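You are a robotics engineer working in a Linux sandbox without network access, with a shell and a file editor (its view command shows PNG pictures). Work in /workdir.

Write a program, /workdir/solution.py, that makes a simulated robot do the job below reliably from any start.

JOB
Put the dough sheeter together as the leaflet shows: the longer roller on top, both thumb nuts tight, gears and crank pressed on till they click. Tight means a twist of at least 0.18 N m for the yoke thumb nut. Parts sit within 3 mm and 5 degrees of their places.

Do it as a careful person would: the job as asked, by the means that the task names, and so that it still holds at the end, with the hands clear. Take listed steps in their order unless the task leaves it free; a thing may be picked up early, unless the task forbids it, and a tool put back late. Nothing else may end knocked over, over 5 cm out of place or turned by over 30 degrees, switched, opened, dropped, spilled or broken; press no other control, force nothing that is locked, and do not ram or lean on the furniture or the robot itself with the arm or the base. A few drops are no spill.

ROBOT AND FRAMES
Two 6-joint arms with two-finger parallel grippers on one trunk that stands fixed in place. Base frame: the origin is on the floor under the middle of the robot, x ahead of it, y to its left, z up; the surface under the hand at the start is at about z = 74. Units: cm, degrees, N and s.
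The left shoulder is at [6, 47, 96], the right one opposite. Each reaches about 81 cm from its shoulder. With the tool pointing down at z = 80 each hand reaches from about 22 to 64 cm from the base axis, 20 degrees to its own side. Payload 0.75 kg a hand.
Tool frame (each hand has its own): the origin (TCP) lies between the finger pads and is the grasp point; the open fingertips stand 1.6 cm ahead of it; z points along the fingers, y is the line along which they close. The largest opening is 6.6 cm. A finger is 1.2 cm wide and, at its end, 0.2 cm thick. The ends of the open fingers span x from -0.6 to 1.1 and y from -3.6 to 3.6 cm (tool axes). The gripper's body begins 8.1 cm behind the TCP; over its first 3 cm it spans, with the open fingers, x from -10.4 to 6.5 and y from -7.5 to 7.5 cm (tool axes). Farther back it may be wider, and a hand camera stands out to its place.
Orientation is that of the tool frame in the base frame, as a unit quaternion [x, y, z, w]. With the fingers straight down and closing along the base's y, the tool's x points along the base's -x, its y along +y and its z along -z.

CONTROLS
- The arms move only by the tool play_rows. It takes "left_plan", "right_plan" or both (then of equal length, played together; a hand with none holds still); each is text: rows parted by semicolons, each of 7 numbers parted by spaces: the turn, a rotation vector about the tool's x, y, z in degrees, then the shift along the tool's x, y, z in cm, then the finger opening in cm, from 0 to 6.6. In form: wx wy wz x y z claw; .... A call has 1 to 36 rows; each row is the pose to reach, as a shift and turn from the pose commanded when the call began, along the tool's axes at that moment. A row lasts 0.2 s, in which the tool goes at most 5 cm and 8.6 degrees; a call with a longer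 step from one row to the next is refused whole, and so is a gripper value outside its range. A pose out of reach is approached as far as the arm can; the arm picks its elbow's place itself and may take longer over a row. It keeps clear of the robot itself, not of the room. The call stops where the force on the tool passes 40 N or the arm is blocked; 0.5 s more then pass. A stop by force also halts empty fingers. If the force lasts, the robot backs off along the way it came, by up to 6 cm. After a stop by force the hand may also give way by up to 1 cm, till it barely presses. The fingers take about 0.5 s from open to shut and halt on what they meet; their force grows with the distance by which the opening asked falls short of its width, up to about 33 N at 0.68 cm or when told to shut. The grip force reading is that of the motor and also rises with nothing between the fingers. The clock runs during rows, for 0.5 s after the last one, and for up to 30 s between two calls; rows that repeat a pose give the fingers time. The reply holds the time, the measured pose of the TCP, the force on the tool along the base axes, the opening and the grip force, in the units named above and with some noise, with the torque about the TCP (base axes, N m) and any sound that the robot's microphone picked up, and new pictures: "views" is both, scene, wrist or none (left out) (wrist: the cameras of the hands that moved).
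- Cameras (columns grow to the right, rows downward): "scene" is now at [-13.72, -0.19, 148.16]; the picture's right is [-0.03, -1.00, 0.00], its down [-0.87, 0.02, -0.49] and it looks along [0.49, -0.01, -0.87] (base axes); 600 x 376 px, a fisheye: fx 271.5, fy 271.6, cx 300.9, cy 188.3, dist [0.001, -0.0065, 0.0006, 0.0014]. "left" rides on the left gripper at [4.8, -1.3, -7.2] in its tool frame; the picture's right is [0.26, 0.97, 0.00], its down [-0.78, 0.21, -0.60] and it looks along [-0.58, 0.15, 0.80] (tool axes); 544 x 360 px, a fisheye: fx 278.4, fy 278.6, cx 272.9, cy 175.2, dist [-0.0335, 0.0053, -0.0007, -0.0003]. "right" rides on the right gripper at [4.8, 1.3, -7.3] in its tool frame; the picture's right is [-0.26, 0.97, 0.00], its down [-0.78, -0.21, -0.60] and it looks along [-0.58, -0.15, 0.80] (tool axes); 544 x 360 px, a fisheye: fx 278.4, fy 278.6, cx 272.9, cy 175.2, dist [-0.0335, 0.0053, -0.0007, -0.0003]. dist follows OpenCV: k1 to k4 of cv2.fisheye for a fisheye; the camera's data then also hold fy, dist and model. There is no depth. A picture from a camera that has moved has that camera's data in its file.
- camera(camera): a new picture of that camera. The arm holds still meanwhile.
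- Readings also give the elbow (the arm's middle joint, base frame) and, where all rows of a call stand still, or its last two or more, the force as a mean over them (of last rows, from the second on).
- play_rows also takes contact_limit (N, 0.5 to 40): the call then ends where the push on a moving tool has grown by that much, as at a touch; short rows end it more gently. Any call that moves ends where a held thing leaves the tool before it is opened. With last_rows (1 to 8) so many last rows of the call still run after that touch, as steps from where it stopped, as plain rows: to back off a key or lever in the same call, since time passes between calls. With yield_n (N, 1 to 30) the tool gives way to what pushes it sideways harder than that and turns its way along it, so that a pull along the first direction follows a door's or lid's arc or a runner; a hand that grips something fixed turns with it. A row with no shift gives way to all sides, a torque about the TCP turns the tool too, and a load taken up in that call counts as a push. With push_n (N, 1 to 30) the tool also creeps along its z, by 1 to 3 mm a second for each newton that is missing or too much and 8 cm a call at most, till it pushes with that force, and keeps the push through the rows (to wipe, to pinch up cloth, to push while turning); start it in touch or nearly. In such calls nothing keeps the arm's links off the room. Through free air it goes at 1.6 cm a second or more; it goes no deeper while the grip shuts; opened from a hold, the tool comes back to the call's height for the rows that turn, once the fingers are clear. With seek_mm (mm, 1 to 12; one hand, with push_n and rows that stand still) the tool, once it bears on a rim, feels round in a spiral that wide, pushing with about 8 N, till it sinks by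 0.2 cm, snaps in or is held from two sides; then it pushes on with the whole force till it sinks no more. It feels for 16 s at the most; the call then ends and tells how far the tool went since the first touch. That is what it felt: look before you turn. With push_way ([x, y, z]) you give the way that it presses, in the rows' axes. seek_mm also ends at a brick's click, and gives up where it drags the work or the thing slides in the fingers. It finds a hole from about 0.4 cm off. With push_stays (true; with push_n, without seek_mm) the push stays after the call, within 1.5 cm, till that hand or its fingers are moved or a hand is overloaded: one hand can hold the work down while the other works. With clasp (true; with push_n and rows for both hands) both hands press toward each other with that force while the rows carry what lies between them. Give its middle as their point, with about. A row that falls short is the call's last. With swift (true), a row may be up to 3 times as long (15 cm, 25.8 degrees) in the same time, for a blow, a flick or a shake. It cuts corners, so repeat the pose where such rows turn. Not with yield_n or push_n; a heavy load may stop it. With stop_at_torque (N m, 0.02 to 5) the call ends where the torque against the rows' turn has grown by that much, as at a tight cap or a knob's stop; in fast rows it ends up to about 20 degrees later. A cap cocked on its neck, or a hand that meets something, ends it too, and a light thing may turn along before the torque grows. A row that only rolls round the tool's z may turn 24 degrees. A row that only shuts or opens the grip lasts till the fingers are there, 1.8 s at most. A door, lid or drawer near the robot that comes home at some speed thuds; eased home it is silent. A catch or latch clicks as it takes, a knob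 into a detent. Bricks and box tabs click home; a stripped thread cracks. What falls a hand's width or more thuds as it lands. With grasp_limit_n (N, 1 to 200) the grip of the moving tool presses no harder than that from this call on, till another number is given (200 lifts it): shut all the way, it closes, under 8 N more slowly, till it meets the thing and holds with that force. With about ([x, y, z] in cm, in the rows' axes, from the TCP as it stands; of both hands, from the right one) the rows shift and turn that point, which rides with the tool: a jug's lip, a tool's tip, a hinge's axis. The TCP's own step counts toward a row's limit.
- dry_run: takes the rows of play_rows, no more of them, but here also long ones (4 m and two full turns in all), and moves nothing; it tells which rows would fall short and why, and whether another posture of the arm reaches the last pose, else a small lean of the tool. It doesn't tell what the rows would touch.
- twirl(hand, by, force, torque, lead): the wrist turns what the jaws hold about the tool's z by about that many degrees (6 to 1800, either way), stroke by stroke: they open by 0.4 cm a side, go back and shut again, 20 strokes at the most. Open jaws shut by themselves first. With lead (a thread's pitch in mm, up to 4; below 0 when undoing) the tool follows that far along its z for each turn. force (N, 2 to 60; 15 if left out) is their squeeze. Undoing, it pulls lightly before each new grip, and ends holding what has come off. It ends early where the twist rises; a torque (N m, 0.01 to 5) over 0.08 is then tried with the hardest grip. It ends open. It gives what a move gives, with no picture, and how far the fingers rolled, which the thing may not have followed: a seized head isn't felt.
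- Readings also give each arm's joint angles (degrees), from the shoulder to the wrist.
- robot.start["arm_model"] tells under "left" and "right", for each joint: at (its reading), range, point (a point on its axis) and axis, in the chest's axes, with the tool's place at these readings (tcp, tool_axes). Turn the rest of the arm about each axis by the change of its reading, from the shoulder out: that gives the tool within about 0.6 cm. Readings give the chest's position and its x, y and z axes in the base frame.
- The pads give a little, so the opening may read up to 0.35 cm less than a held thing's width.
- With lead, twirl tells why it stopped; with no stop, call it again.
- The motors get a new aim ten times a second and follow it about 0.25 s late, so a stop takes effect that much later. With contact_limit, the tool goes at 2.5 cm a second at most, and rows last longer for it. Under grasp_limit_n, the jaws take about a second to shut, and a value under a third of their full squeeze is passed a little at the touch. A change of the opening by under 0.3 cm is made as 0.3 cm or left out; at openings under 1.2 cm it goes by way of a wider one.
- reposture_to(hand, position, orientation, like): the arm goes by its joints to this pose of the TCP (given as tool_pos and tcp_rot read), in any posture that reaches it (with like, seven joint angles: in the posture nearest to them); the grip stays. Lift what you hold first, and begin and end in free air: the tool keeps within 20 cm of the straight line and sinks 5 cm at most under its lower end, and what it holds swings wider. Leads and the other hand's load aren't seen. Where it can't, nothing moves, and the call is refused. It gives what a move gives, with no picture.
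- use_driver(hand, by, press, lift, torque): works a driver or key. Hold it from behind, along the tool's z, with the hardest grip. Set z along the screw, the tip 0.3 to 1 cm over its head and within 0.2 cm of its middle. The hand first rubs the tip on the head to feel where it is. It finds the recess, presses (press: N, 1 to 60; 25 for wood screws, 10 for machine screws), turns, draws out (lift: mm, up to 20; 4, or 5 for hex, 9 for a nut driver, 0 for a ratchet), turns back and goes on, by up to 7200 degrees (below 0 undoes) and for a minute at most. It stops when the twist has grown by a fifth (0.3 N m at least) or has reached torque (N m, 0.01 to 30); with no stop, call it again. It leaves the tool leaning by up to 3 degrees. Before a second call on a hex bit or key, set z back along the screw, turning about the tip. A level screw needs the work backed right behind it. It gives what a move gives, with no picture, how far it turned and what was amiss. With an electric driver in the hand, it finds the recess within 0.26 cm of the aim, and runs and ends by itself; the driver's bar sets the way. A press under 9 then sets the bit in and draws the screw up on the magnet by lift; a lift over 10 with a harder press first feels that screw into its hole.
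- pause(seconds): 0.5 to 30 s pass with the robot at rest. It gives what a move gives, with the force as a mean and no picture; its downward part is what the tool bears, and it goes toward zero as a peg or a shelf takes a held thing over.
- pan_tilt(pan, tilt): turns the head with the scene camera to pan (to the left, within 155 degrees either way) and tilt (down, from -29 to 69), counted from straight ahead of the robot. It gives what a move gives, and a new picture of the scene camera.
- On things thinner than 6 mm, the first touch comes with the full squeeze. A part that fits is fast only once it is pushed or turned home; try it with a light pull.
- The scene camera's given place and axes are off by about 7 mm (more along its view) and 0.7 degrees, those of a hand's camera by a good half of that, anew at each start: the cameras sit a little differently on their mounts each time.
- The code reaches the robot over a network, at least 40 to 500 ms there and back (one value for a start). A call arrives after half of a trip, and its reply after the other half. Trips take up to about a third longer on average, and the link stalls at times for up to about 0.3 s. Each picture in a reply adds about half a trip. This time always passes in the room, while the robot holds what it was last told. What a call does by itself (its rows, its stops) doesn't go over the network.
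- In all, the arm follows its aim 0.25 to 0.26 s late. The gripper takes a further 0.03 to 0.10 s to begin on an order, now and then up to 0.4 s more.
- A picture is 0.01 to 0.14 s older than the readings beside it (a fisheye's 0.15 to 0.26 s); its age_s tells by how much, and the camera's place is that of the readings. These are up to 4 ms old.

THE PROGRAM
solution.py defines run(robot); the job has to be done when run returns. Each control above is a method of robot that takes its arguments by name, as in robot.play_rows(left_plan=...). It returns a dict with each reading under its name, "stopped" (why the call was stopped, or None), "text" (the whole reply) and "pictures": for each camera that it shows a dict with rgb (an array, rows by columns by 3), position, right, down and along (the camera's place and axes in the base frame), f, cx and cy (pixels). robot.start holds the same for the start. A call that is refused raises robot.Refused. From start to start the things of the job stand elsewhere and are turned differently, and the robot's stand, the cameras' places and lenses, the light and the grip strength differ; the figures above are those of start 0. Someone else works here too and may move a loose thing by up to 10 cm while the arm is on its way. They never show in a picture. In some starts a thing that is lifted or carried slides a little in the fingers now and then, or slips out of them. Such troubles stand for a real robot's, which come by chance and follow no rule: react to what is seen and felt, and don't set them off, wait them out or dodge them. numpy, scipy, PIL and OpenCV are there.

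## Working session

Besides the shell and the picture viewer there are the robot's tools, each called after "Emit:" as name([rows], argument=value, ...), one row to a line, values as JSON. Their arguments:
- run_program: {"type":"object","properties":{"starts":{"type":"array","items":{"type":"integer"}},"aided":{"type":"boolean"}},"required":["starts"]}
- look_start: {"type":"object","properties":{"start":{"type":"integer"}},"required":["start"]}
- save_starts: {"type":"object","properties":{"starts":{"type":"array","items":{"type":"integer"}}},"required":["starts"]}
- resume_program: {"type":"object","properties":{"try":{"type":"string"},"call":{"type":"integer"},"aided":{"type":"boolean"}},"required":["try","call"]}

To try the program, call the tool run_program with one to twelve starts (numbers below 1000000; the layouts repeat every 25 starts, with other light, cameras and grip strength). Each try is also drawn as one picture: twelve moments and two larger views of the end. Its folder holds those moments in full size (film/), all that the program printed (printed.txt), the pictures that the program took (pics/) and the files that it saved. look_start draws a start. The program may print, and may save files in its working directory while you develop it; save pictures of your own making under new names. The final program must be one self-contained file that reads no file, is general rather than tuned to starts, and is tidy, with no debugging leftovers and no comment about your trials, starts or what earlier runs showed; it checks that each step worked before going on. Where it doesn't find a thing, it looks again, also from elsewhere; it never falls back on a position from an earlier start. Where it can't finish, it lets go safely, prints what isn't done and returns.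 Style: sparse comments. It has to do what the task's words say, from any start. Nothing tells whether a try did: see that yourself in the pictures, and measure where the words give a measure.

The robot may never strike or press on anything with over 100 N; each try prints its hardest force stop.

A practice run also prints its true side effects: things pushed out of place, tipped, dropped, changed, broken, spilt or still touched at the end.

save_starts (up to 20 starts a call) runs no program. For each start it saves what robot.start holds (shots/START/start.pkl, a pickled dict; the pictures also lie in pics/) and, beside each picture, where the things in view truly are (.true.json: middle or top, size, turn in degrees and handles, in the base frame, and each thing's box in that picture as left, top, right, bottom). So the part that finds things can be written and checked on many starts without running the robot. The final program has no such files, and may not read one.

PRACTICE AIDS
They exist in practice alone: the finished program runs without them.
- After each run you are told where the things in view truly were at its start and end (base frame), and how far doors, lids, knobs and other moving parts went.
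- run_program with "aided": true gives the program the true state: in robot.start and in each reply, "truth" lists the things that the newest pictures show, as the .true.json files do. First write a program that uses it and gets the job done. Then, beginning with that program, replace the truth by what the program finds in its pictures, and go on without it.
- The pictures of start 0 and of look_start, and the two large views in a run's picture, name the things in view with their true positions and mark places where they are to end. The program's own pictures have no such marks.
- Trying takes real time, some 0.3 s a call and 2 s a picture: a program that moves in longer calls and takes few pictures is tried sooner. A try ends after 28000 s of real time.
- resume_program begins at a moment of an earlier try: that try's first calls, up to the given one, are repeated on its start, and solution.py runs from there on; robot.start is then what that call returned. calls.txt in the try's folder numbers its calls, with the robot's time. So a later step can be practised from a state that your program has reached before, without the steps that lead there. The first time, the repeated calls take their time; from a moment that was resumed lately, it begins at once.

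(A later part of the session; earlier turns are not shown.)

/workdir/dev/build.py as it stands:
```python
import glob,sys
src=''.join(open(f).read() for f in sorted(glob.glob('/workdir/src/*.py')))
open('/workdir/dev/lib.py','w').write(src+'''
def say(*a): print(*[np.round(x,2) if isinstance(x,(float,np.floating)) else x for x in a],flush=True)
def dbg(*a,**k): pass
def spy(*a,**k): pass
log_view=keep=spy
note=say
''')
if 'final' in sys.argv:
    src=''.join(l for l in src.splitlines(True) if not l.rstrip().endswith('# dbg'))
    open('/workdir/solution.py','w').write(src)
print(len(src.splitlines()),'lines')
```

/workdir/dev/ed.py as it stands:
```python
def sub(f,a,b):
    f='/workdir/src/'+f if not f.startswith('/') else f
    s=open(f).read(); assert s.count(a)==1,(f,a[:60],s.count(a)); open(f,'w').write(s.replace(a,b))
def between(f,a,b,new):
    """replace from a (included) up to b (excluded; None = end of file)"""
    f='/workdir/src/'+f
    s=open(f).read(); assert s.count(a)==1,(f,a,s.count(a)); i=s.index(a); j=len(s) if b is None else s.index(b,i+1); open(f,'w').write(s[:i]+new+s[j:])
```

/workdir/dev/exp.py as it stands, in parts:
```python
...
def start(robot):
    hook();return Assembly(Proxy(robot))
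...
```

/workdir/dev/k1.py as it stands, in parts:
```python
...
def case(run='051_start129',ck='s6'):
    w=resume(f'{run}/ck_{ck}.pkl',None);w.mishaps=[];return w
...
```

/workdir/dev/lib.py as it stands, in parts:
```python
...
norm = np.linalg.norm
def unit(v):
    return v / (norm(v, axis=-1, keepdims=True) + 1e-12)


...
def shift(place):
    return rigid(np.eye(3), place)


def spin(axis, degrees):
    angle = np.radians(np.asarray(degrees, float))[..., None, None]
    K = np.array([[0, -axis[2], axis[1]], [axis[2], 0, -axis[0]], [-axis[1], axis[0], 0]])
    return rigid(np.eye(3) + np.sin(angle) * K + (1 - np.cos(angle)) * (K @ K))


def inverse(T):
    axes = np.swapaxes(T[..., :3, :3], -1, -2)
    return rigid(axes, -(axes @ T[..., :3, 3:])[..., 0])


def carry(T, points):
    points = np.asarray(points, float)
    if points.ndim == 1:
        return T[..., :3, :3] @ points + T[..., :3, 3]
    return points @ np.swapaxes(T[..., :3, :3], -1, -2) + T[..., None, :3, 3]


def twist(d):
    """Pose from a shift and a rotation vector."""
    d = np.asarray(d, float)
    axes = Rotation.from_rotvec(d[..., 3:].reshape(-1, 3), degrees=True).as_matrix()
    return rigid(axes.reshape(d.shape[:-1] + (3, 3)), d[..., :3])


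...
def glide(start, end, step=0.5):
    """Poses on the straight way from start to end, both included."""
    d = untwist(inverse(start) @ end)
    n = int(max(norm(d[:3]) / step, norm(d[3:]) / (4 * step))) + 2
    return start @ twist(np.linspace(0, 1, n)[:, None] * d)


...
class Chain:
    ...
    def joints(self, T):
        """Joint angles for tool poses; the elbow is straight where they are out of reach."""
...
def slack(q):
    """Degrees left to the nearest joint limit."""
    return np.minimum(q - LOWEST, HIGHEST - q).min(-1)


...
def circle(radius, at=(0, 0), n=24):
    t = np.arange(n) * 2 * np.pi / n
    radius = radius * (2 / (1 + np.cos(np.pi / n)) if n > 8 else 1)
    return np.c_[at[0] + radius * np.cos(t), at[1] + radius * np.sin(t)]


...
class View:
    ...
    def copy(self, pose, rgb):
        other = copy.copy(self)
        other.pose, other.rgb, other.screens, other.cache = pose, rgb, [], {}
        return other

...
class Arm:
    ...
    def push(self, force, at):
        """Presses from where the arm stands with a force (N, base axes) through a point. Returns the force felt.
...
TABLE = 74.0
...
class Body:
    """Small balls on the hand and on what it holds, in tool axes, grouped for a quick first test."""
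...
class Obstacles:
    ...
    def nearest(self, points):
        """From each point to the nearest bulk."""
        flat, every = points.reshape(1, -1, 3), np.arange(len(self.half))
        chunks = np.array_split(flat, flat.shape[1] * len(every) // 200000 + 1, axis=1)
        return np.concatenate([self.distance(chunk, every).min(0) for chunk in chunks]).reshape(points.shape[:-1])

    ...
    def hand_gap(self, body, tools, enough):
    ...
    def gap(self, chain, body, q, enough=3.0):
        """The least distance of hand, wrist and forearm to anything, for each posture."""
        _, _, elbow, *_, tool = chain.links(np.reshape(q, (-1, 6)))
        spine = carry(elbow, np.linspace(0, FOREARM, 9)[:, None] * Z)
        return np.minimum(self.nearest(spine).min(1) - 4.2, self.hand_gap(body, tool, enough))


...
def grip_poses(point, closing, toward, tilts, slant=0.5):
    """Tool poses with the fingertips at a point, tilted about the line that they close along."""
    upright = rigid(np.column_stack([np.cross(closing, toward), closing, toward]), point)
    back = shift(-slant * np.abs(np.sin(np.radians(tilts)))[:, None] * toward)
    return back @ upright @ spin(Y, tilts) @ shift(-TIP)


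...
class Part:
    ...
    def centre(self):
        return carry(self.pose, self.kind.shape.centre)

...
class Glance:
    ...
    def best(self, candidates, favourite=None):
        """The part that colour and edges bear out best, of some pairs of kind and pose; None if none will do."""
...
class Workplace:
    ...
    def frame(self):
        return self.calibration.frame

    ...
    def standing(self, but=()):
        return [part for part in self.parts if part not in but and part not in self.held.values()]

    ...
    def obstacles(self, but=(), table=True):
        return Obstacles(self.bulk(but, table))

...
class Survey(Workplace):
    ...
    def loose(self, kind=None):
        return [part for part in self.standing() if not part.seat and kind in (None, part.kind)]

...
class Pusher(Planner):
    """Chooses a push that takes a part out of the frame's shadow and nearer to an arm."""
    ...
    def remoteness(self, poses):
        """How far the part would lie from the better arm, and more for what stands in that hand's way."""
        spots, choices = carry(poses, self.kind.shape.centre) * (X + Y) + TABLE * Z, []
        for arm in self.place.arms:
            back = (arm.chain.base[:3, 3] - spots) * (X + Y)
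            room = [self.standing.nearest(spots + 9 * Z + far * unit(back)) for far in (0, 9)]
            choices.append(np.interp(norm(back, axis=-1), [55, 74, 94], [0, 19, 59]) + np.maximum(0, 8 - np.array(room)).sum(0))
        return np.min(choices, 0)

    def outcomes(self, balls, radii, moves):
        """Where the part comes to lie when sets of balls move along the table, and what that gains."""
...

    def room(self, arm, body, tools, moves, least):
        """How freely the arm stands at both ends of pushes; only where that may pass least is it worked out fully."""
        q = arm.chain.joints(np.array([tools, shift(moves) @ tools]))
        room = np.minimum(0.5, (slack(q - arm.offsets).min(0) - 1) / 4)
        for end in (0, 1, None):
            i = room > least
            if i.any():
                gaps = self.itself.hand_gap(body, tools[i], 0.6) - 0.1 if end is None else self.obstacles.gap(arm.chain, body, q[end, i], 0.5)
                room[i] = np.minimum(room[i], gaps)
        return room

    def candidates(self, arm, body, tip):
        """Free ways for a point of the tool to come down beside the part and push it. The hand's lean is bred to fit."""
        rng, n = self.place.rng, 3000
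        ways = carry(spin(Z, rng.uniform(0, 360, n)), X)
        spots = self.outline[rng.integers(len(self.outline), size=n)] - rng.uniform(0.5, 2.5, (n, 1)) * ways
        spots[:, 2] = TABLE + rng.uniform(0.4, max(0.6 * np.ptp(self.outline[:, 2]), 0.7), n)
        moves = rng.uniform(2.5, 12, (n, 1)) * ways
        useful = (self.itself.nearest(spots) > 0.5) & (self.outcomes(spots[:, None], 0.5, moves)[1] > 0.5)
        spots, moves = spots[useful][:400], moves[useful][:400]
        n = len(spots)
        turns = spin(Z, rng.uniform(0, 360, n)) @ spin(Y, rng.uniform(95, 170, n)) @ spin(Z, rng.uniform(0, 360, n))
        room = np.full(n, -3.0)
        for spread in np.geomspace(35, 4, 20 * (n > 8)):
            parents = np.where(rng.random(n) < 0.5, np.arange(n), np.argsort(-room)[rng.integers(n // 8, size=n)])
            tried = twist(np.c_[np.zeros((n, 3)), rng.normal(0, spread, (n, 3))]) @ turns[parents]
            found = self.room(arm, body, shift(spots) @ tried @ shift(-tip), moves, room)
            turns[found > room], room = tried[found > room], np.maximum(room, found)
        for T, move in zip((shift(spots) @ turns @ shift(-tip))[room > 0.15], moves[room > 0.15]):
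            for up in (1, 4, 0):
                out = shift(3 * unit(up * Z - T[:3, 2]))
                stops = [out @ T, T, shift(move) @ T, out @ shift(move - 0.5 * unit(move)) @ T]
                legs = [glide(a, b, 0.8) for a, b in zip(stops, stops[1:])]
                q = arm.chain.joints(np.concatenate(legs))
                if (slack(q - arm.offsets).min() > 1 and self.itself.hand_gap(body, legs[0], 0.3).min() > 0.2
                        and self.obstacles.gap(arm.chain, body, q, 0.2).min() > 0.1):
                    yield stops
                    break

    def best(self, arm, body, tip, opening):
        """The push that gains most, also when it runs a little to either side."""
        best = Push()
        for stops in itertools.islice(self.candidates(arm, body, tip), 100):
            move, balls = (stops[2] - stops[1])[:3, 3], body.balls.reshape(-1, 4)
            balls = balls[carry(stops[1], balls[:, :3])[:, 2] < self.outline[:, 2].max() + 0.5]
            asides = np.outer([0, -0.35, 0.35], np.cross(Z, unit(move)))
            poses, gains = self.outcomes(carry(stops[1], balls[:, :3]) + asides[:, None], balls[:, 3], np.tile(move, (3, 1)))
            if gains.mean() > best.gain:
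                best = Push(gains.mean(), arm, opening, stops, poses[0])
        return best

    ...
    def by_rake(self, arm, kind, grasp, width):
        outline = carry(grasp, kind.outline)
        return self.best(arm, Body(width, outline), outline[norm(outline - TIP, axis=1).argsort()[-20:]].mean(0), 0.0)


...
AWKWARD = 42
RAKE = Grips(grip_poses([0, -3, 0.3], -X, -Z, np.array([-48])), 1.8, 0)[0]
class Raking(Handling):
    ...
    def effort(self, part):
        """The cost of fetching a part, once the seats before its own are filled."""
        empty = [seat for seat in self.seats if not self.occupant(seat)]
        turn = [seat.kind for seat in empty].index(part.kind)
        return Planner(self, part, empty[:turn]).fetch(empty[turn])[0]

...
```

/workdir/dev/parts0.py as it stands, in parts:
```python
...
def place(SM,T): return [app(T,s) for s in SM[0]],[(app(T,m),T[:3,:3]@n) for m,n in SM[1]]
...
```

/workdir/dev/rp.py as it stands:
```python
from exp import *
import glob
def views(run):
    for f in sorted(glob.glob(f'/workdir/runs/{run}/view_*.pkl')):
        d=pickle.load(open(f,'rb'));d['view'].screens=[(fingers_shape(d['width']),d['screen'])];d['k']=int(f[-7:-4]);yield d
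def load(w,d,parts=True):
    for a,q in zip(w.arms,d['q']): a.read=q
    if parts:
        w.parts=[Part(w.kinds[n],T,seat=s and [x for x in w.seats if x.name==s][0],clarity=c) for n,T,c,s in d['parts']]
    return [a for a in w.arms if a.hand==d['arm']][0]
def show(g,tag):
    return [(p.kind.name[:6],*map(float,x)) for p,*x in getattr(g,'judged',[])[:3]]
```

View /workdir/tmp/a.png

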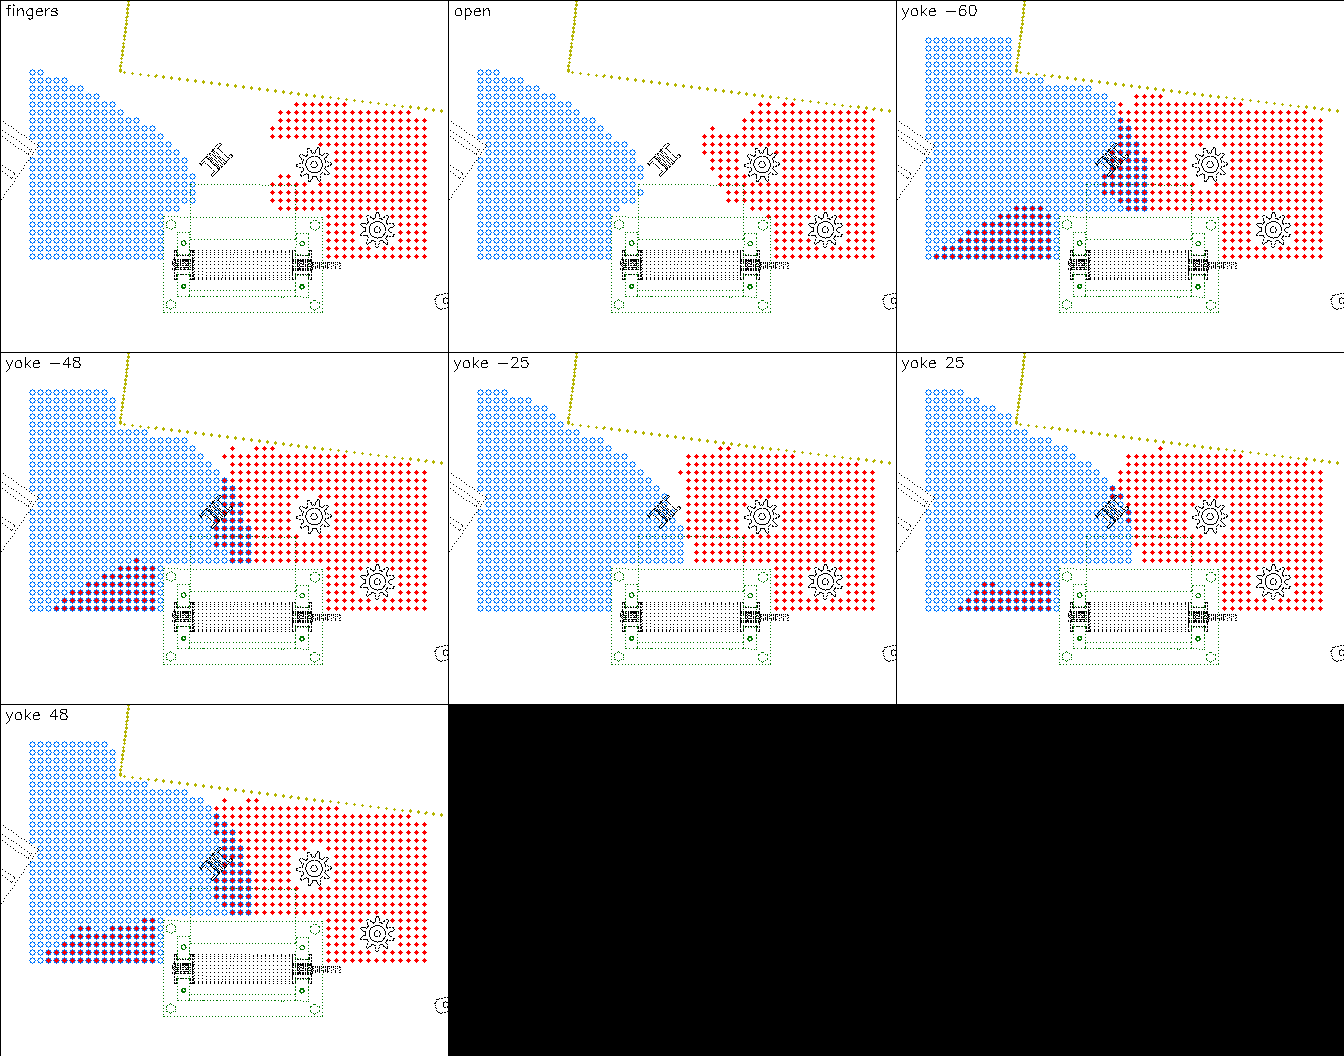

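```bash
cd /workdir/dev; cat > k2.py <<'E'
from k1 import *
from h6 import Map
class P2(Pusher):
    gens=40;N=300
    def candidates(self, arm, body, tip):
        rng, n = self.place.rng, 3000
        ways = carry(spin(Z, rng.uniform(0, 360, n)), X)
        spots = self.outline[rng.integers(len(self.outline), size=n)] - rng.uniform(0.5, 2.5, (n, 1)) * ways
        spots[:, 2] = TABLE + rng.uniform(0.4, max(0.6 * np.ptp(self.outline[:, 2]), 0.7), n)
        goals = rng.uniform(3, 12, (n, 1))
        useful = (self.itself.nearest(spots) > 0.5) & (self.outcomes(spots[:, None], 0.5, goals * ways)[1] > 0.5)
        spots, ways, goals = (a[useful][:self.N] for a in (spots, ways, goals))
        n = len(spots)
        turns = spin(Z, rng.uniform(0, 360, n)) @ spin(Y, rng.uniform(95, 170, n)) @ spin(Z, rng.uniform(0, 360, n))
        room, lengths = np.full(n, -3.0), np.full((n,1), 2.0)
        for gen in range(self.gens * (n > 8)):
            merit = np.minimum(room, 0.2) + lengths[:, 0] / 10
            rivals = rng.integers(n, size=(n, 6))
            parents = np.where(rng.random(n) < 0.5, np.arange(n), rivals[np.arange(n), merit[rivals].argmax(1)])
            spread = np.geomspace(35, 4, self.gens)[gen] * rng.choice([0.3, 1], (n, 1))
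            tried = twist(np.c_[np.zeros((n, 3)), rng.normal(0, spread, (n, 3))]) @ turns[parents]
            longer = np.minimum(goals, lengths + (room > 0.2)[:, None] * rng.exponential(1.5, (n, 1)))
            least = np.where(longer[:, 0] > lengths[:, 0], 0.2, room)
            found = self.room(arm, body, shift(spots) @ tried @ shift(-tip), longer * ways, least)
            k = found > least
            turns[k], room[k], lengths[k] = tried[k], found[k], longer[k]
        moves = lengths * ways
        gains = self.outcomes(spots[:, None], 0.5, moves)[1] * (room > 0.15)
        order = [i for i in np.argsort(-gains) if gains[i] > 0]
        self.info = (n, (room > .15).sum(), len(order), gains.max().round(1))
        for T, move in zip((shift(spots) @ turns @ shift(-tip))[order], moves[order]):
            for up in (1, 4, 0):
                out = shift(3 * unit(up * Z - T[:3, 2]))
                stops = [out @ T, T, shift(move) @ T, out @ shift(move - 0.5 * unit(move)) @ T]
                legs = [glide(a, b, 0.8) for a, b in zip(stops, stops[1:])]
                q = arm.chain.joints(np.concatenate(legs))
                if (slack(q - arm.offsets).min() > 1 and self.itself.hand_gap(body, legs[0], 0.3).min() > 0.2
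                        and self.obstacles.gap(arm.chain, body, q, 0.2).min() > 0.1):
                    yield stops
                    break
if __name__=='__main__':
    w=case();p=min(w.loose(),key=lambda p:norm(p.centre[:2]-[64,-2]));K=w.kinds['yoke']
    if 'nogear' in sys.argv: w.parts=[o for o in w.parts if o.kind.name!='red gear']
    for tilt in eval(sys.argv[1]):
        g=grip_poses([0,-3,0.3],np.sign(tilt)*X,-Z,np.array([tilt]))[0]
        for arm in w.arms:
            t=time.time();pl=P2(w,p);push=pl.by_rake(arm,K,inverse(g),1.8)
            print(tilt,arm.hand,pl.info,round(push.gain,1),push.stops and (carry(push.pose,p.kind.shape.centre).round(1),(push.stops[2]-push.stops[1])[:2,3].round(1),push.stops[1][:3,2].round(1)),round(time.time()-t),flush=True)
E
(timeout 570 python k2.py "-48,-60,48,60" > /tmp/o1 &  timeout 570 python k2.py "-48,-60,48,60" nogear > /tmp/o2; wait); cat /tmp/o1; echo; cat /tmp/o2
```

```text
-48 left (300, np.int64(130), 127, np.float64(3.0)) 2.9 (array([64.9, -6.4, 75.7]), array([ 1.4, -5. ]), array([ 0.3, -0.6, -0.7])) 14
-48 right (300, np.int64(26), 0, np.float64(0.0)) 0 None 10
-60 left (300, np.int64(140), 133, np.float64(3.2)) 2.7 (array([66.4, -5.2, 75.7]), array([ 1.8, -5.2]), array([ 0.3, -0.8, -0.5])) 13
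-60 right (300, np.int64(35), 0, np.float64(-0.0)) 0 None 10
48 left (300, np.int64(136), 128, np.float64(3.6)) 2.5 (array([66.1, -5. , 75.7]), array([ 2., -5.]), array([ 0.6, -0.8, -0.2])) 12
48 right (300, np.int64(40), 0, np.float64(0.0)) 0 None 8
60 left (300, np.int64(138), 136, np.float64(2.9)) 2.8 (array([65.5, -6.5, 75.7]), array([ 0.3, -6. ]), array([ 0.5, -0.7, -0.4])) 12
60 right (300, np.int64(54), 10, np.float64(1.7)) 2.5 (array([63.4,  0.5, 75.7]), array([-1. ,  3.9]), array([ 0.2,  0.8, -0.6])) 10

-48 left (300, np.int64(130), 127, np.float64(3.0)) 2.9 (array([64.9, -6.4, 75.7]), array([ 1.4, -5. ]), array([ 0.3, -0.6, -0.7])) 14
-48 right (300, np.int64(38), 2, np.float64(0.7)) 1.1 (array([63.5,  0.1, 75.7]), array([-0.4,  3.7]), array([ 0.3,  0.7, -0.7])) 10
-60 left (300, np.int64(140), 133, np.float64(3.2)) 2.7 (array([66.4, -5.2, 75.7]), array([ 1.8, -5.2]), array([ 0.3, -0.8, -0.5])) 13
-60 right (300, np.int64(48), 4, np.float64(1.3)) 1.4 (array([63.5,  0.4, 75.7]), array([-2.1,  3.4]), array([ 0.2,  0.8, -0.6])) 10
48 left (300, np.int64(136), 128, np.float64(3.6)) 2.5 (array([66.1, -5. , 75.7]), array([ 2., -5.]), array([ 0.6, -0.8, -0.2])) 12
48 right (300, np.int64(40), 0, np.float64(0.0)) 0 None 8
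60 left (300, np.int64(138), 136, np.float64(2.9)) 2.8 (array([65.5, -6.5, 75.7]), array([ 0.3, -6. ]), array([ 0.5, -0.7, -0.4])) 12
60 right (300, np.int64(56), 9, np.float64(1.7)) 2.5 (array([63.4,  0.5, 75.7]), array([-1. ,  3.9]), array([ 0.2,  0.8, -0.6])) 9
```

```bash
cd /workdir/dev; cat > k3.py <<'E'
from k2 import *
w=case();p=min(w.loose(),key=lambda p:norm(p.centre[:2]-[64,-2]));K=w.kinds['yoke'];seat=w.seats[7]
home=p.pose
for at,a in eval(sys.argv[1]):
    p.pose=shift(np.r_[np.array(at)-[64,-2],0])@home
    print(at,'effort',w.effort(p))
    for tilt in eval(sys.argv[2]):
        g=grip_poses([0,-3,0.3],np.sign(tilt)*X,-Z,np.array([tilt]))[0];arm=w.arms[a]
        t=time.time();pl=P2(w,p);push=pl.by_rake(arm,K,inverse(g),1.8)
        print('  ',tilt,arm.hand,[float(x) for x in pl.info],round(push.gain,1),push.stops and (carry(push.pose,p.kind.shape.centre).round(1),(push.stops[2]-push.stops[1])[:2,3].round(1),push.stops[1][:3,2].round(1)),round(time.time()-t),flush=True)
E
(timeout 570 python k3.py "[((63.5,-.5),0),((63.5,.5),0),((63.5,1.5),0)]" "-48,-60,48,60" > /tmp/o1 &  timeout 570 python k3.py "[((64,-5),1),((64.5,-6.4),1),((63,-7),1)]" "-48,-60,48,60" > /tmp/o2; wait); cat /tmp/o1; echo; cat /tmp/o2
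```

```text
(63.5, -0.5) effort inf
   -48 left [300.0, 102.0, 86.0, 4.8] 3.0 (array([65.8,  1.1, 75.7]), array([1.8, 4.9]), array([ 0.1, -0.9, -0.4])) 11
   -60 left [300.0, 120.0, 111.0, 11.1] 8.2 (array([69.2,  5.6, 75.7]), array([5.6, 7.7]), array([ 0.2, -0.8, -0.5])) 11
   48 left [300.0, 90.0, 80.0, 7.2] 2.4 (array([59.8,  0.3, 75.7]), array([-4.3,  0.5]), array([ 0.6, -0.7, -0.4])) 11
   60 left [300.0, 105.0, 98.0, 8.4] 7.5 (array([66.7,  3.3, 75.7]), array([4.3, 3.8]), array([ 0.3, -0.9, -0.4])) 11
(63.5, 0.5) effort 43.47810154463851
   -48 left [300.0, 104.0, 101.0, 10.9] 9.9 (array([67.8,  6.8, 75.7]), array([6.1, 6.2]), array([ 0.2, -0.9, -0.4])) 11
   -60 left [300.0, 130.0, 129.0, 10.8] 8.1 (array([69.1,  6.3, 75.7]), array([8.2, 5.1]), array([ 0.3, -0.8, -0.4])) 11
   48 left [300.0, 109.0, 107.0, 5.7] 5.7 (array([65.2,  3.4, 75.7]), array([5., 3.]), array([ 0.4, -0.9, -0.1])) 10
   60 left [300.0, 99.0, 99.0, 11.4] 9.2 (array([67.5,  6. , 75.7]), array([4.6, 5.8]), array([ 0.2, -0.8, -0.5])) 10
(63.5, 1.5) effort 48.711160014193595
   -48 left [300.0, 143.0, 143.0, 10.8] 9.4 (array([67. ,  7.6, 75.7]), array([4.9, 6.6]), array([ 0.3, -0.9, -0.4])) 12
   -60 left [300.0, 131.0, 131.0, 9.6] 9.1 (array([68.8,  8.5, 75.7]), array([9.3, 5.3]), array([ 0.4, -0.8, -0.4])) 12
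   48 left [300.0, 125.0, 125.0, 9.7] 6.9 (array([66.7,  5. , 75.7]), array([4.8, 3.2]), array([ 0.2, -0.9, -0.5])) 11
   60 left [300.0, 116.0, 115.0, 10.4] 8.1 (array([67. ,  5.8, 75.7]), array([1.3, 7.6]), array([ 0.3, -0.8, -0.5])) 11

(64, -5) effort inf
   -48 right [300.0, 16.0, 10.0, 0.6] 0.6 (array([65. , -5.4, 75.7]), array([ 1.4, -1.5]), array([ 0.1,  0.7, -0.7])) 10
   -60 right [300.0, 15.0, 8.0, 0.5] 0.7 (array([65.3, -5.4, 75.7]), array([ 1.7, -1.1]), array([ 0.1,  0.8, -0.6])) 9
   48 right [300.0, 27.0, 11.0, 0.5] 0.3 (array([64.7, -4.6, 75.7]), array([ 2. , -0.4]), array([ 0.3,  0.9, -0.3])) 9
   60 right [300.0, 29.0, 22.0, 1.4] 0.6 (array([66.5, -4.6, 75.7]), array([4.1, 0.1]), array([ 0.3,  0.9, -0.4])) 10
(64.5, -6.4) effort inf
   -48 right [300.0, 28.0, 25.0, 2.2] 0.3 (array([66.6, -5.5, 75.7]), array([ 4.5, -0.7]), array([ 0.3,  0.8, -0.4])) 10
   -60 right [300.0, 27.0, 27.0, 2.6] 0.9 (array([67. , -6.9, 75.7]), array([ 2.9, -0.7]), array([ 0.3,  0.9, -0.4])) 9
   48 right [300.0, 33.0, 31.0, 3.2] 1.0 (array([62.8, -7.8, 75.7]), array([-1.3, -2.9]), array([ 0.4,  0.6, -0.7])) 9
   60 right [300.0, 32.0, 30.0, 2.1] 0.8 (array([67.6, -5.9, 75.7]), array([4.9, 0.6]), array([ 0.4,  0.8, -0.5])) 9
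(63, -7) effort inf
   -48 right [300.0, 34.0, 30.0, 4.3] 2.9 (array([59. , -9.1, 75.7]), array([-5.9, -1. ]), array([ 0.3,  0.9, -0.4])) 10
   -60 right [300.0, 27.0, 22.0, 4.4] 1.0 (array([58.3, -7.4, 75.7]), array([-6.2, -0.4]), array([ 0.3,  0.8, -0.4])) 10
   48 right [300.0, 36.0, 33.0, 3.6] 1.4 (array([58.9, -7.6, 75.7]), array([-6. , -0.3]), array([ 0.5,  0.8, -0.4])) 10
   60 right [300.0, 29.0, 26.0, 5.3] 0.6 (array([64.5, -7.6, 75.7]), array([ 1.9, -2. ]), array([-0. ,  1. , -0.2])) 11
```

```bash
cd /workdir/dev; cat > k4.py <<'E'
from k2 import *
w=case();p=min(w.loose(),key=lambda p:norm(p.centre[:2]-[64,-2]));K=w.kinds['yoke'];seat=w.seats[7]
home=p.pose
class P3(P2):
    gens=40;N=200
    def remoteness(self,poses): return -(carry(poses,self.kind.shape.centre)@self.way)
for at,a,angles in eval(sys.argv[1]):
    p.pose=shift(np.r_[np.array(at)-[64,-2],0])@home
    print(at,'effort',w.effort(p))
    for ang in angles:
        tilt=int(sys.argv[2]);g=grip_poses([0,-3,0.3],np.sign(tilt)*X,-Z,np.array([tilt]))[0];arm=w.arms[a]
        t=time.time();pl=P3(w,p);pl.way=carry(spin(Z,ang),X);push=pl.by_rake(arm,K,inverse(g),1.8)
        print('  ',ang,arm.hand,[float(x) for x in pl.info],round(push.gain,1),push.stops and (carry(push.pose,p.kind.shape.centre).round(1),(push.stops[2]-push.stops[1])[:2,3].round(1),push.stops[1][:3,2].round(1)),round(time.time()-t),flush=True)
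E
(timeout 570 python k4.py "[((64,-2),0,(45,90,135,180)),((64,-2),1,(45,90,135,180))]" -48 > /tmp/o1 &  timeout 570 python k4.py "[((62,-2),0,(45,90)),((60,-2),0,(45,90)),((59,-3),0,(45,90)),((67,-1),0,(45,90,135))]" -48 > /tmp/o2; wait); cat /tmp/o1; echo; cat /tmp/o2
```

```text
(64, -2) effort inf
   45 left [200.0, 41.0, 40.0, 2.7] 2.4 (array([68.2, -3. , 75.7]), array([ 5.5, -0.4]), array([ 0.6, -0.7, -0.5])) 8
   90 left [200.0, 24.0, 24.0, 2.0] 0.6 (array([62.4, -1.4, 75.7]), array([-2.1,  2.2]), array([ 0.6, -0.7, -0.4])) 7
   135 left [200.0, 26.0, 26.0, 1.9] 1.3 (array([61.2, -1.4, 75.7]), array([-3.3,  1.1]), array([ 0.6, -0.7, -0.4])) 8
   180 left [200.0, 78.0, 78.0, 3.9] 3.5 (array([59.9, -4.4, 75.7]), array([-5. , -3.9]), array([ 0.5, -0.8, -0.4])) 9
(64, -2) effort inf
   45 right [200.0, 34.0, 30.0, 1.1] 1.1 (array([64.7, -1.2, 75.7]), array([1.9, 0.6]), array([ 0.2,  0.7, -0.6])) 9
   90 right [200.0, 47.0, 47.0, 1.1] 1.3 (array([63.6, -0.5, 75.7]), array([-0.7,  1.9]), array([ 0.2,  0.7, -0.7])) 10
   135 right [200.0, 18.0, 18.0, 0.4] 0.7 (array([63.7, -1.1, 75.7]), array([-1.4,  1.5]), array([ 0.4,  0.9, -0.3])) 7
   180 right [200.0, 15.0, 15.0, 0.8] 0.6 (array([63.4, -1.4, 75.7]), array([-1.4,  1.4]), array([ 0.3,  0.7, -0.7])) 8

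(62, -2) effort inf
   45 left [200.0, 30.0, 29.0, 5.5] 1.5 (array([66. , -3. , 75.7]), array([ 4.3, -3.4]), array([ 0.5, -0.7, -0.4])) 8
   90 left [200.0, 21.0, 21.0, 2.0] 0.7 (array([60.6, -1.5, 75.7]), array([-2.3,  6.2]), array([ 0.6, -0.8, -0.3])) 8
(60, -2) effort inf
   45 left [200.0, 3.0, 3.0, 0.9] 0.3 (array([60.6, -1.9, 75.7]), array([2. , 0.2]), array([ 0.6, -0.7, -0.4])) 7
   90 left [200.0, 14.0, 14.0, 1.5] 0.6 (array([59.1, -1.5, 75.7]), array([-0.9,  2.4]), array([ 0.4, -0.8, -0.4])) 8
(59, -3) effort inf
   45 left [200.0, 0.0, 0.0, 0.0] 0 None 8
   90 left [200.0, 1.0, 1.0, 0.3] 0 None 8
(67, -1) effort inf
   45 left [200.0, 55.0, 55.0, 4.0] 2.2 (array([69.2, -0.2, 75.7]), array([2.7, 3.5]), array([ 0.3, -0.7, -0.6])) 8
   90 left [200.0, 22.0, 22.0, 1.4] 1.4 (array([69.2,  0.4, 75.7]), array([2.9, 2.2]), array([ 0.3, -0.9, -0.4])) 6
   135 left [200.0, 16.0, 15.0, 1.3] 1.4 (array([63.9, -2. , 75.7]), array([-4.4, -3.2]), array([ 0.7, -0.7, -0.3])) 6
```

```bash
cd /workdir/dev; cat > k5.py <<'E'
from rp import *
L=pickle.load(open('../tmp/layouts.pkl','rb'))
s0=next(iter(L));print(type(L[s0][0]),L[s0][1][0] if isinstance(L[s0][1],list) else L[s0][1])
import json
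st=pickle.load(open('../shots/1004/start.pkl','rb'));print([(j['range']) for j in st['arm_model']['left']['joints']] if 'joints' in st['arm_model']['left'] else st['arm_model']['left'])
E
python k5.py | cut -c1-900; cat rp.py | head -40
```

```text
<class 'numpy.ndarray'> {'name': 'brass bottom bearing', 'centre': [28.8, 24.3, 74.7], 'size': [2.3, 3.6, 1.4], 'yaw': 95.0, 'tilt': 0, 'foot_top_z': [74.0, 75.4], 'box': [501, 1, 527, 33]}
{'at': [50.69, 9.91, 0.0, 76.61, -0.04, 94.36, 50.55], 'range': [[-175.0, 175.0], [-104.0, 70.0], [0.0, 0.0], [2.0, 178.0], [-175.0, 175.0], [-105.0, 126.0], [-175.0, 175.0]], 'point': [[6.0, 47.0, -4.81], [6.0, 47.0, 0.0], [6.0, 47.0, 0.0], [12.99, 38.46, 28.53], [25.63, 23.02, 29.74], [31.96, 15.3, 30.35], [31.86, 15.42, 19.87]], 'axis': [[0.0, 0.0, -1.0], [0.7737, 0.6335, 0.0], [0.0, 0.0, 0.0], [0.7737, 0.6335, 0.0], [-0.6323, 0.7723, -0.0607], [0.7737, 0.6335, 0.0006], [0.0093, -0.0123, 0.9999]], 'slides': [False, False, False, False, False, False, False], 'tcp': [31.78, 15.54, 10.37], 'tool_axes': [[-1.0, 0.0015, 0.0085], [0.0016, 0.9999, 0.0123], [-0.0085, 0.0123, -0.9999]]}
from exp import *
import glob
def views(run):
    for f in sorted(glob.glob(f'/workdir/runs/{run}/view_*.pkl')):
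        d=pickle.load(open(f,'rb'));d['view'].screens=[(fingers_shape(d['width']),d['screen'])];d['k']=int(f[-7:-4]);yield d
def load(w,d,parts=True):
    for a,q in zip(w.arms,d['q']): a.read=q
    if parts:
        w.parts=[Part(w.kinds[n],T,seat=s and [x for x in w.seats if x.name==s][0],clarity=c) for n,T,c,s in d['parts']]
    return [a for a in w.arms if a.hand==d['arm']][0]
def show(g,tag):
    return [(p.kind.name[:6],*map(float,x)) for p,*x in getattr(g,'judged',[])[:3]]
```

```bash
cd /workdir/dev; cat > k5.py <<'E'
from rp import *
L=pickle.load(open('../tmp/layouts.pkl','rb'))
im=np.full((700,1000,3),255,np.uint8);im2=im.copy();D=[]
for s,(F,things) in L.items():
    F=np.array(F);f=F[:2,3] if F.ndim==2 else F[:2]
    for t in things:
        c=np.array(t['centre'][:2])
        if 'leaflet' in t['name'] or 'rest' in t['name']: continue
        d=min(norm(c-[6,47]),norm(c-[6,-47]));D.append((d,s,t['name'],c,f))
        col=(255,0,0) if 'bearing' in t['name'] else (0,0,0) if 'roller' in t['name'] else (0,0,255)
        cv2.circle(im,(int(500-7*c[1]),int(700-7*c[0])),3,col,-1);r=c-f
        cv2.circle(im2,(int(500-9*r[1]),int(350-9*r[0])),3,col,-1)
    cv2.drawMarker(im,(int(500-7*f[1]),int(700-7*f[0])),(0,160,0))
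cv2.rectangle(im2,(410,350+54),(590,350-54),(0,160,0));cv2.rectangle(im2,(441,350),(559,260),(0,160,0))
cv2.imwrite('../tmp/a.png',np.vstack([im[130:600],im2[60:620]]))
for d in sorted(D,key=lambda d:-d[0])[:16]: print(round(d[0],1),*d[1:3],d[3],d[4].round())
E
python k5.py
```

```text
73.8 23 black top bearing [63.7 -1. ] [ 46. -15.]
71.2 8 yoke thumb nut [66.8 -9.9] [45.  1.]
70.6 18 black top bearing [61.3  3.1] [ 50. -10.]
70.3 16 yoke thumb nut [63.3 -6.2] [45.  5.]
69.8 4 sheeter crank [ 75.5 -40.3] [51. -5.]
69.1 14 yoke thumb nut [59.7 -3.5] [45.  4.]
68.2 20 brass bottom bearing [58.9  3.9] [40.  0.]
67.8 0 black top bearing [61.3  7.8] [41. -4.]
67.6 18 yoke thumb nut [ 73.1 -38.7] [ 50. -10.]
66.9 1 black top bearing [63.3 12.4] [57. -4.]
66.5 17 white middle bearing [53.8  0.8] [ 39. -11.]
66.4 16 white middle bearing [72.3 42.9] [45.  5.]
66.4 3 brass bottom bearing [60.2  8.6] [52.  1.]
65.6 19 brass bottom bearing [56.2  4.7] [ 40. -11.]
65.6 4 red sheeter gear [ 62.6 -13.8] [51. -5.]
64.8 13 white middle bearing [60.4 11.8] [50.  1.]
```

View /workdir/tmp/a.png

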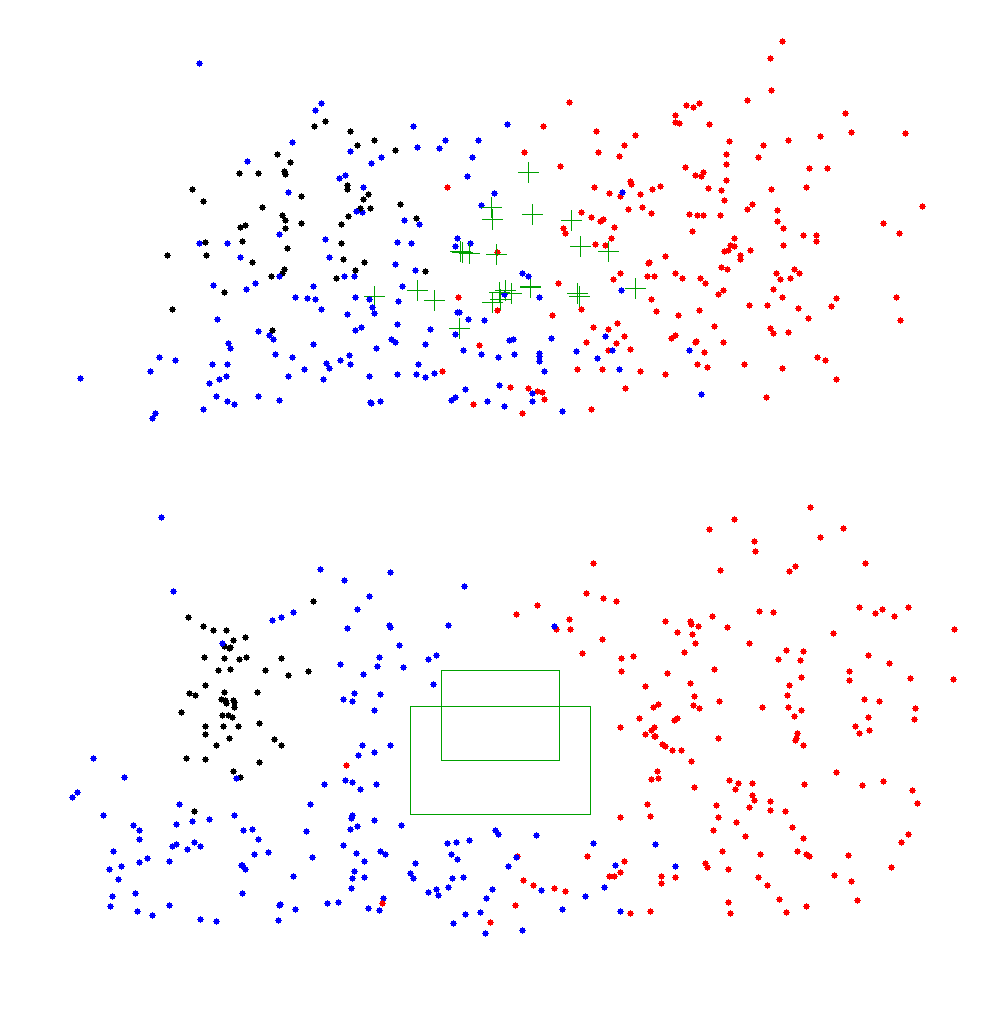

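```bash
cd /workdir/dev; cp lib.py lib_old.py; cp -r ../src ../tmp/src_051; cat > /tmp/e.py <<'E'
from ed import *
sub('73_push.py',"""            room = [self.standing.nearest(spots + 9 * Z + far * unit(back)) for far in (0, 9)]
""","""            room = [self.standing.nearest(spots + high * Z + far * unit(back)) for far, high in ((0, 9), (9, 9), (16, 12))]
""")
between('73_push.py',"    def room(self, arm","    def best(self, arm",'''    def room(self, arm, body, tools, moves, least):
        """How freely the arm stands at both ends of pushes; only where that may pass least is it worked out fully."""
        q = arm.chain.joints(np.array([tools, shift(moves) @ tools]))
        room = np.minimum(0.5, (slack(q - arm.offsets).min(0) - 1) / 4)
        for end in (0, 1, None):
            i = room > least
            if i.any():
                gaps = self.itself.hand_gap(body, tools[i], 0.6) - 0.1 if end is None else self.obstacles.gap(arm.chain, body, q[end, i], 0.5)
                room[i] = np.minimum(room[i], gaps)
        return room

    def breed(self, arm, body, tip, spots, moves, rounds=40):
        """Leans the hand to fit pushes from these spots, and draws each out toward its full move as far as there is room."""
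        rng, n = self.place.rng, len(spots)
        turns = spin(Z, rng.uniform(0, 360, n)) @ spin(Y, rng.uniform(95, 170, n)) @ spin(Z, rng.uniform(0, 360, n))
        room, lengths = np.full(n, -3.0), np.full(n, 1.5)
        for spread in np.geomspace(35, 4, rounds * (n > 0)):
            rivals = rng.integers(n, size=(n, 6))
            fittest = rivals[np.arange(n), (np.minimum(room, 0.2) + lengths / 10)[rivals].argmax(1)]
            changes = np.c_[np.zeros((n, 3)), rng.normal(0, spread, (n, 3)) * rng.choice([0.3, 1], (n, 1))]
            tried = twist(changes) @ turns[np.where(rng.random(n) < 0.5, np.arange(n), fittest)]
            longer = np.minimum(norm(moves, axis=1), lengths + (room > 0.2) * rng.exponential(1.5, n))
            least = np.where(longer > lengths, 0.2, room)
            found = self.room(arm, body, shift(spots) @ tried @ shift(-tip), longer[:, None] * unit(moves), least)
            better = found > least
            turns[better], room[better], lengths[better] = tried[better], found[better], longer[better]
        return (shift(spots) @ turns @ shift(-tip))[room > 0.15], (lengths[:, None] * unit(moves))[room > 0.15]

    def candidates(self, arm, body, tip):
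        """Free ways for a point of the tool to come down beside the part and push it, the most promising first."""
        rng, n = self.place.rng, 3000
        ways = carry(spin(Z, rng.uniform(0, 360, n)), X)
        spots = self.outline[rng.integers(len(self.outline), size=n)] - rng.uniform(0.5, 2.5, (n, 1)) * ways
        spots[:, 2] = TABLE + rng.uniform(0.4, max(0.6 * np.ptp(self.outline[:, 2]), 0.7), n)
        moves = rng.uniform(3, 12, (n, 1)) * ways
        useful = (self.itself.nearest(spots) > 0.5) & (self.outcomes(spots[:, None], 0.5, moves)[1] > 0.5)
        tools, moves = self.breed(arm, body, tip, spots[useful][:300], moves[useful][:300])
        gains = self.outcomes(carry(tools, tip)[:, None], 0.5, moves)[1] if len(tools) else np.zeros(0)
        for T, move in ((tools[i], moves[i]) for i in np.argsort(-gains)):
            for up in (1, 4, 0):
                out = shift(3 * unit(up * Z - T[:3, 2]))
                stops = [out @ T, T, shift(move) @ T, out @ shift(move - 0.5 * unit(move)) @ T]
                legs = [glide(a, b, 0.8) for a, b in zip(stops, stops[1:])]
                q = arm.chain.joints(np.concatenate(legs))
                if (slack(q - arm.offsets).min() > 1 and self.itself.hand_gap(body, legs[0], 0.3).min() > 0.2
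                        and self.obstacles.gap(arm.chain, body, q, 0.2).min() > 0.1):
                    yield stops
                    break

''')
sub('73_push.py',"self.candidates(arm, body, tip), 100)","self.candidates(arm, body, tip), 60)")
E
cat ed.py; PYTHONPATH=. python /tmp/e.py; python build.py; grep -n "def room" -A3 ../src/73_push.py | head; cat > k6.py <<'E'
from k1 import *
import h5
def synth(k):
    if k==0:
        w=case();return w,min(w.loose(),key=lambda p:norm(p.centre[:2]-[64,-2]))
    if k<20: return h5.case(k)
    rng=np.random.default_rng(k);w=case('051_start129','s0')
    F=np.array([rng.choice([40,45,50,50]),rng.choice([-10,-5,0,5])])+rng.uniform(-1,1,2)
    d=np.r_[F-w.frame[:2,3],0];w.calibration.frame=shift(d)@w.frame;w.leaflet=shift(d+[rng.uniform(2,8),rng.uniform(-8,14),0])@w.leaflet
    name=rng.choice(['top bearing','middle bearing','bottom bearing','thumb nut','red gear','crank']);p=w.loose(w.kinds[name])[0]
    while 1:
        at=F+[rng.uniform(13,20),rng.uniform(-9,9)]
        if min(norm(at-[6,47]),norm(at-[6,-47]))<74.5: break
    w.parts=[o for o in w.parts if o is p or (norm(o.centre[:2]-at)>9 and (np.abs(o.centre[:2]-F)>[16,19]).any())]
    p.pose=shift(np.r_[at,TABLE])@spin(Z,rng.uniform(0,360))@p.kind.rests[0];return w,p
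def chain(k,seed):
    w,p=synth(k);w.rng=np.random.default_rng(seed);K=w.kinds['yoke'];t=time.time();e=w.effort(p);held=None;swaps=0
    out=f'{k} {p.kind.name} F{w.frame[:2,3].round()} {p.centre[:2].round(1)} e{e:.0f}'
    for _ in range(10*int(e>AWKWARD)):
        pl=Pusher(w,p);P={}
        if held: P[held]=pl.by_rake(held,K,inverse(RAKE.tools),1.8)
        if not held or P[held].gain<=1:
            P.update({a:pl.by_rake(a,K,inverse(RAKE.tools),1.8) for a in w.arms if a is not held})
        push=max(P.values(),key=lambda q:q.gain+0.5*(q.arm is held))
        if push.gain<0.3: out+=' NO PUSH';break
        pose,p.pose=p.pose,push.pose;after=w.effort(p);p.pose=pose
        if not(e>2*AWKWARD or after<e+2): out+=' no help';break
        swaps+=push.arm is not held;held=push.arm
        balls=Body(1.8,carry(inverse(RAKE.tools),K.outline)).balls.reshape(-1,4);B=carry(push.stops[1],balls[:,:3]);low=B[:,2]<pl.outline[:,2].max()+.5
        p.pose=pl.outcomes((B[low]+w.rng.normal(0,[.15,.15,.05]))[None],balls[low,3],(push.stops[2]-push.stops[1])[None,:3,3])[0][0]
        e=w.effort(p);out+=f' {held.hand[0]}{push.gain:.1f}{p.centre[:2].round(1)}e{e:.0f}'
        if e<AWKWARD-6: break
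    print('OK ' if e<AWKWARD else 'ok?' if e<1e3 else 'BAD',out,f'{time.time()-t:.0f}s',flush=True)
if __name__=='__main__':
    for k,seed in eval(sys.argv[1]): chain(k,seed)
E
(timeout 570 python k6.py "[(0,s) for s in (0,1,2)]" > /tmp/o1 2>&1 &  timeout 570 python k6.py "[(0,s) for s in (3,4,5)]" > /tmp/o2 2>&1; wait); cat /tmp/o1 /tmp/o2
```

```text
def sub(f,a,b):
    f='/workdir/src/'+f if not f.startswith('/') else f
    s=open(f).read(); assert s.count(a)==1,(f,a[:60],s.count(a)); open(f,'w').write(s.replace(a,b))
def between(f,a,b,new):
    """replace from a (included) up to b (excluded; None = end of file)"""
    f='/workdir/src/'+f
    s=open(f).read(); assert s.count(a)==1,(f,a,s.count(a)); i=s.index(a); j=len(s) if b is None else s.index(b,i+1); open(f,'w').write(s[:i]+new+s[j:])
2964 lines
51:    def room(self, arm, body, tools, moves, least):
52-        """How freely the arm stands at both ends of pushes; only where that may pass least is it worked out fully."""
53-        q = arm.chain.joints(np.array([tools, shift(moves) @ tools]))
54-        room = np.minimum(0.5, (slack(q - arm.offsets).min(0) - 1) / 4)
OK  0 top bearing F[51. -5.] [64. -2.] einf r3.4[63.6 -0.7]einf r2.9[63.7  0.2]einf l7.4[66.3  3.4]e38 l6.8[67.6 11.5]e3 72s
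OK  0 top bearing F[51. -5.] [64. -2.] einf r3.5[63.6 -0.4]einf r2.1[63.4  0.3]einf l4.7[67.3  3. ]e40 l7.0[67.8 11.7]e36 71s
OK  0 top bearing F[51. -5.] [64. -2.] einf r4.1[63.6 -0.4]einf r1.6[63.3  0.2]einf l6.6[67.6  3.4]e35 62s
OK  0 top bearing F[51. -5.] [64. -2.] einf r3.7[63.6 -0.6]einf r2.8[63.6  0.6]einf l8.4[68.6  6.6]e7 60s
OK  0 top bearing F[51. -5.] [64. -2.] einf r3.3[64.1 -1.4]einf r3.3[63.6 -0.2]einf r2.5[63.2  0.7]einf l9.9[65.7  5.9]e36 73s
OK  0 top bearing F[51. -5.] [64. -2.] einf r2.6[63.9 -0.9]einf r2.1[64.1 -0.3]einf l3.2[66.5  1.1]einf l7.4[68.8  6.3]e43 l9.8[62.  12.3]e2 80s
```

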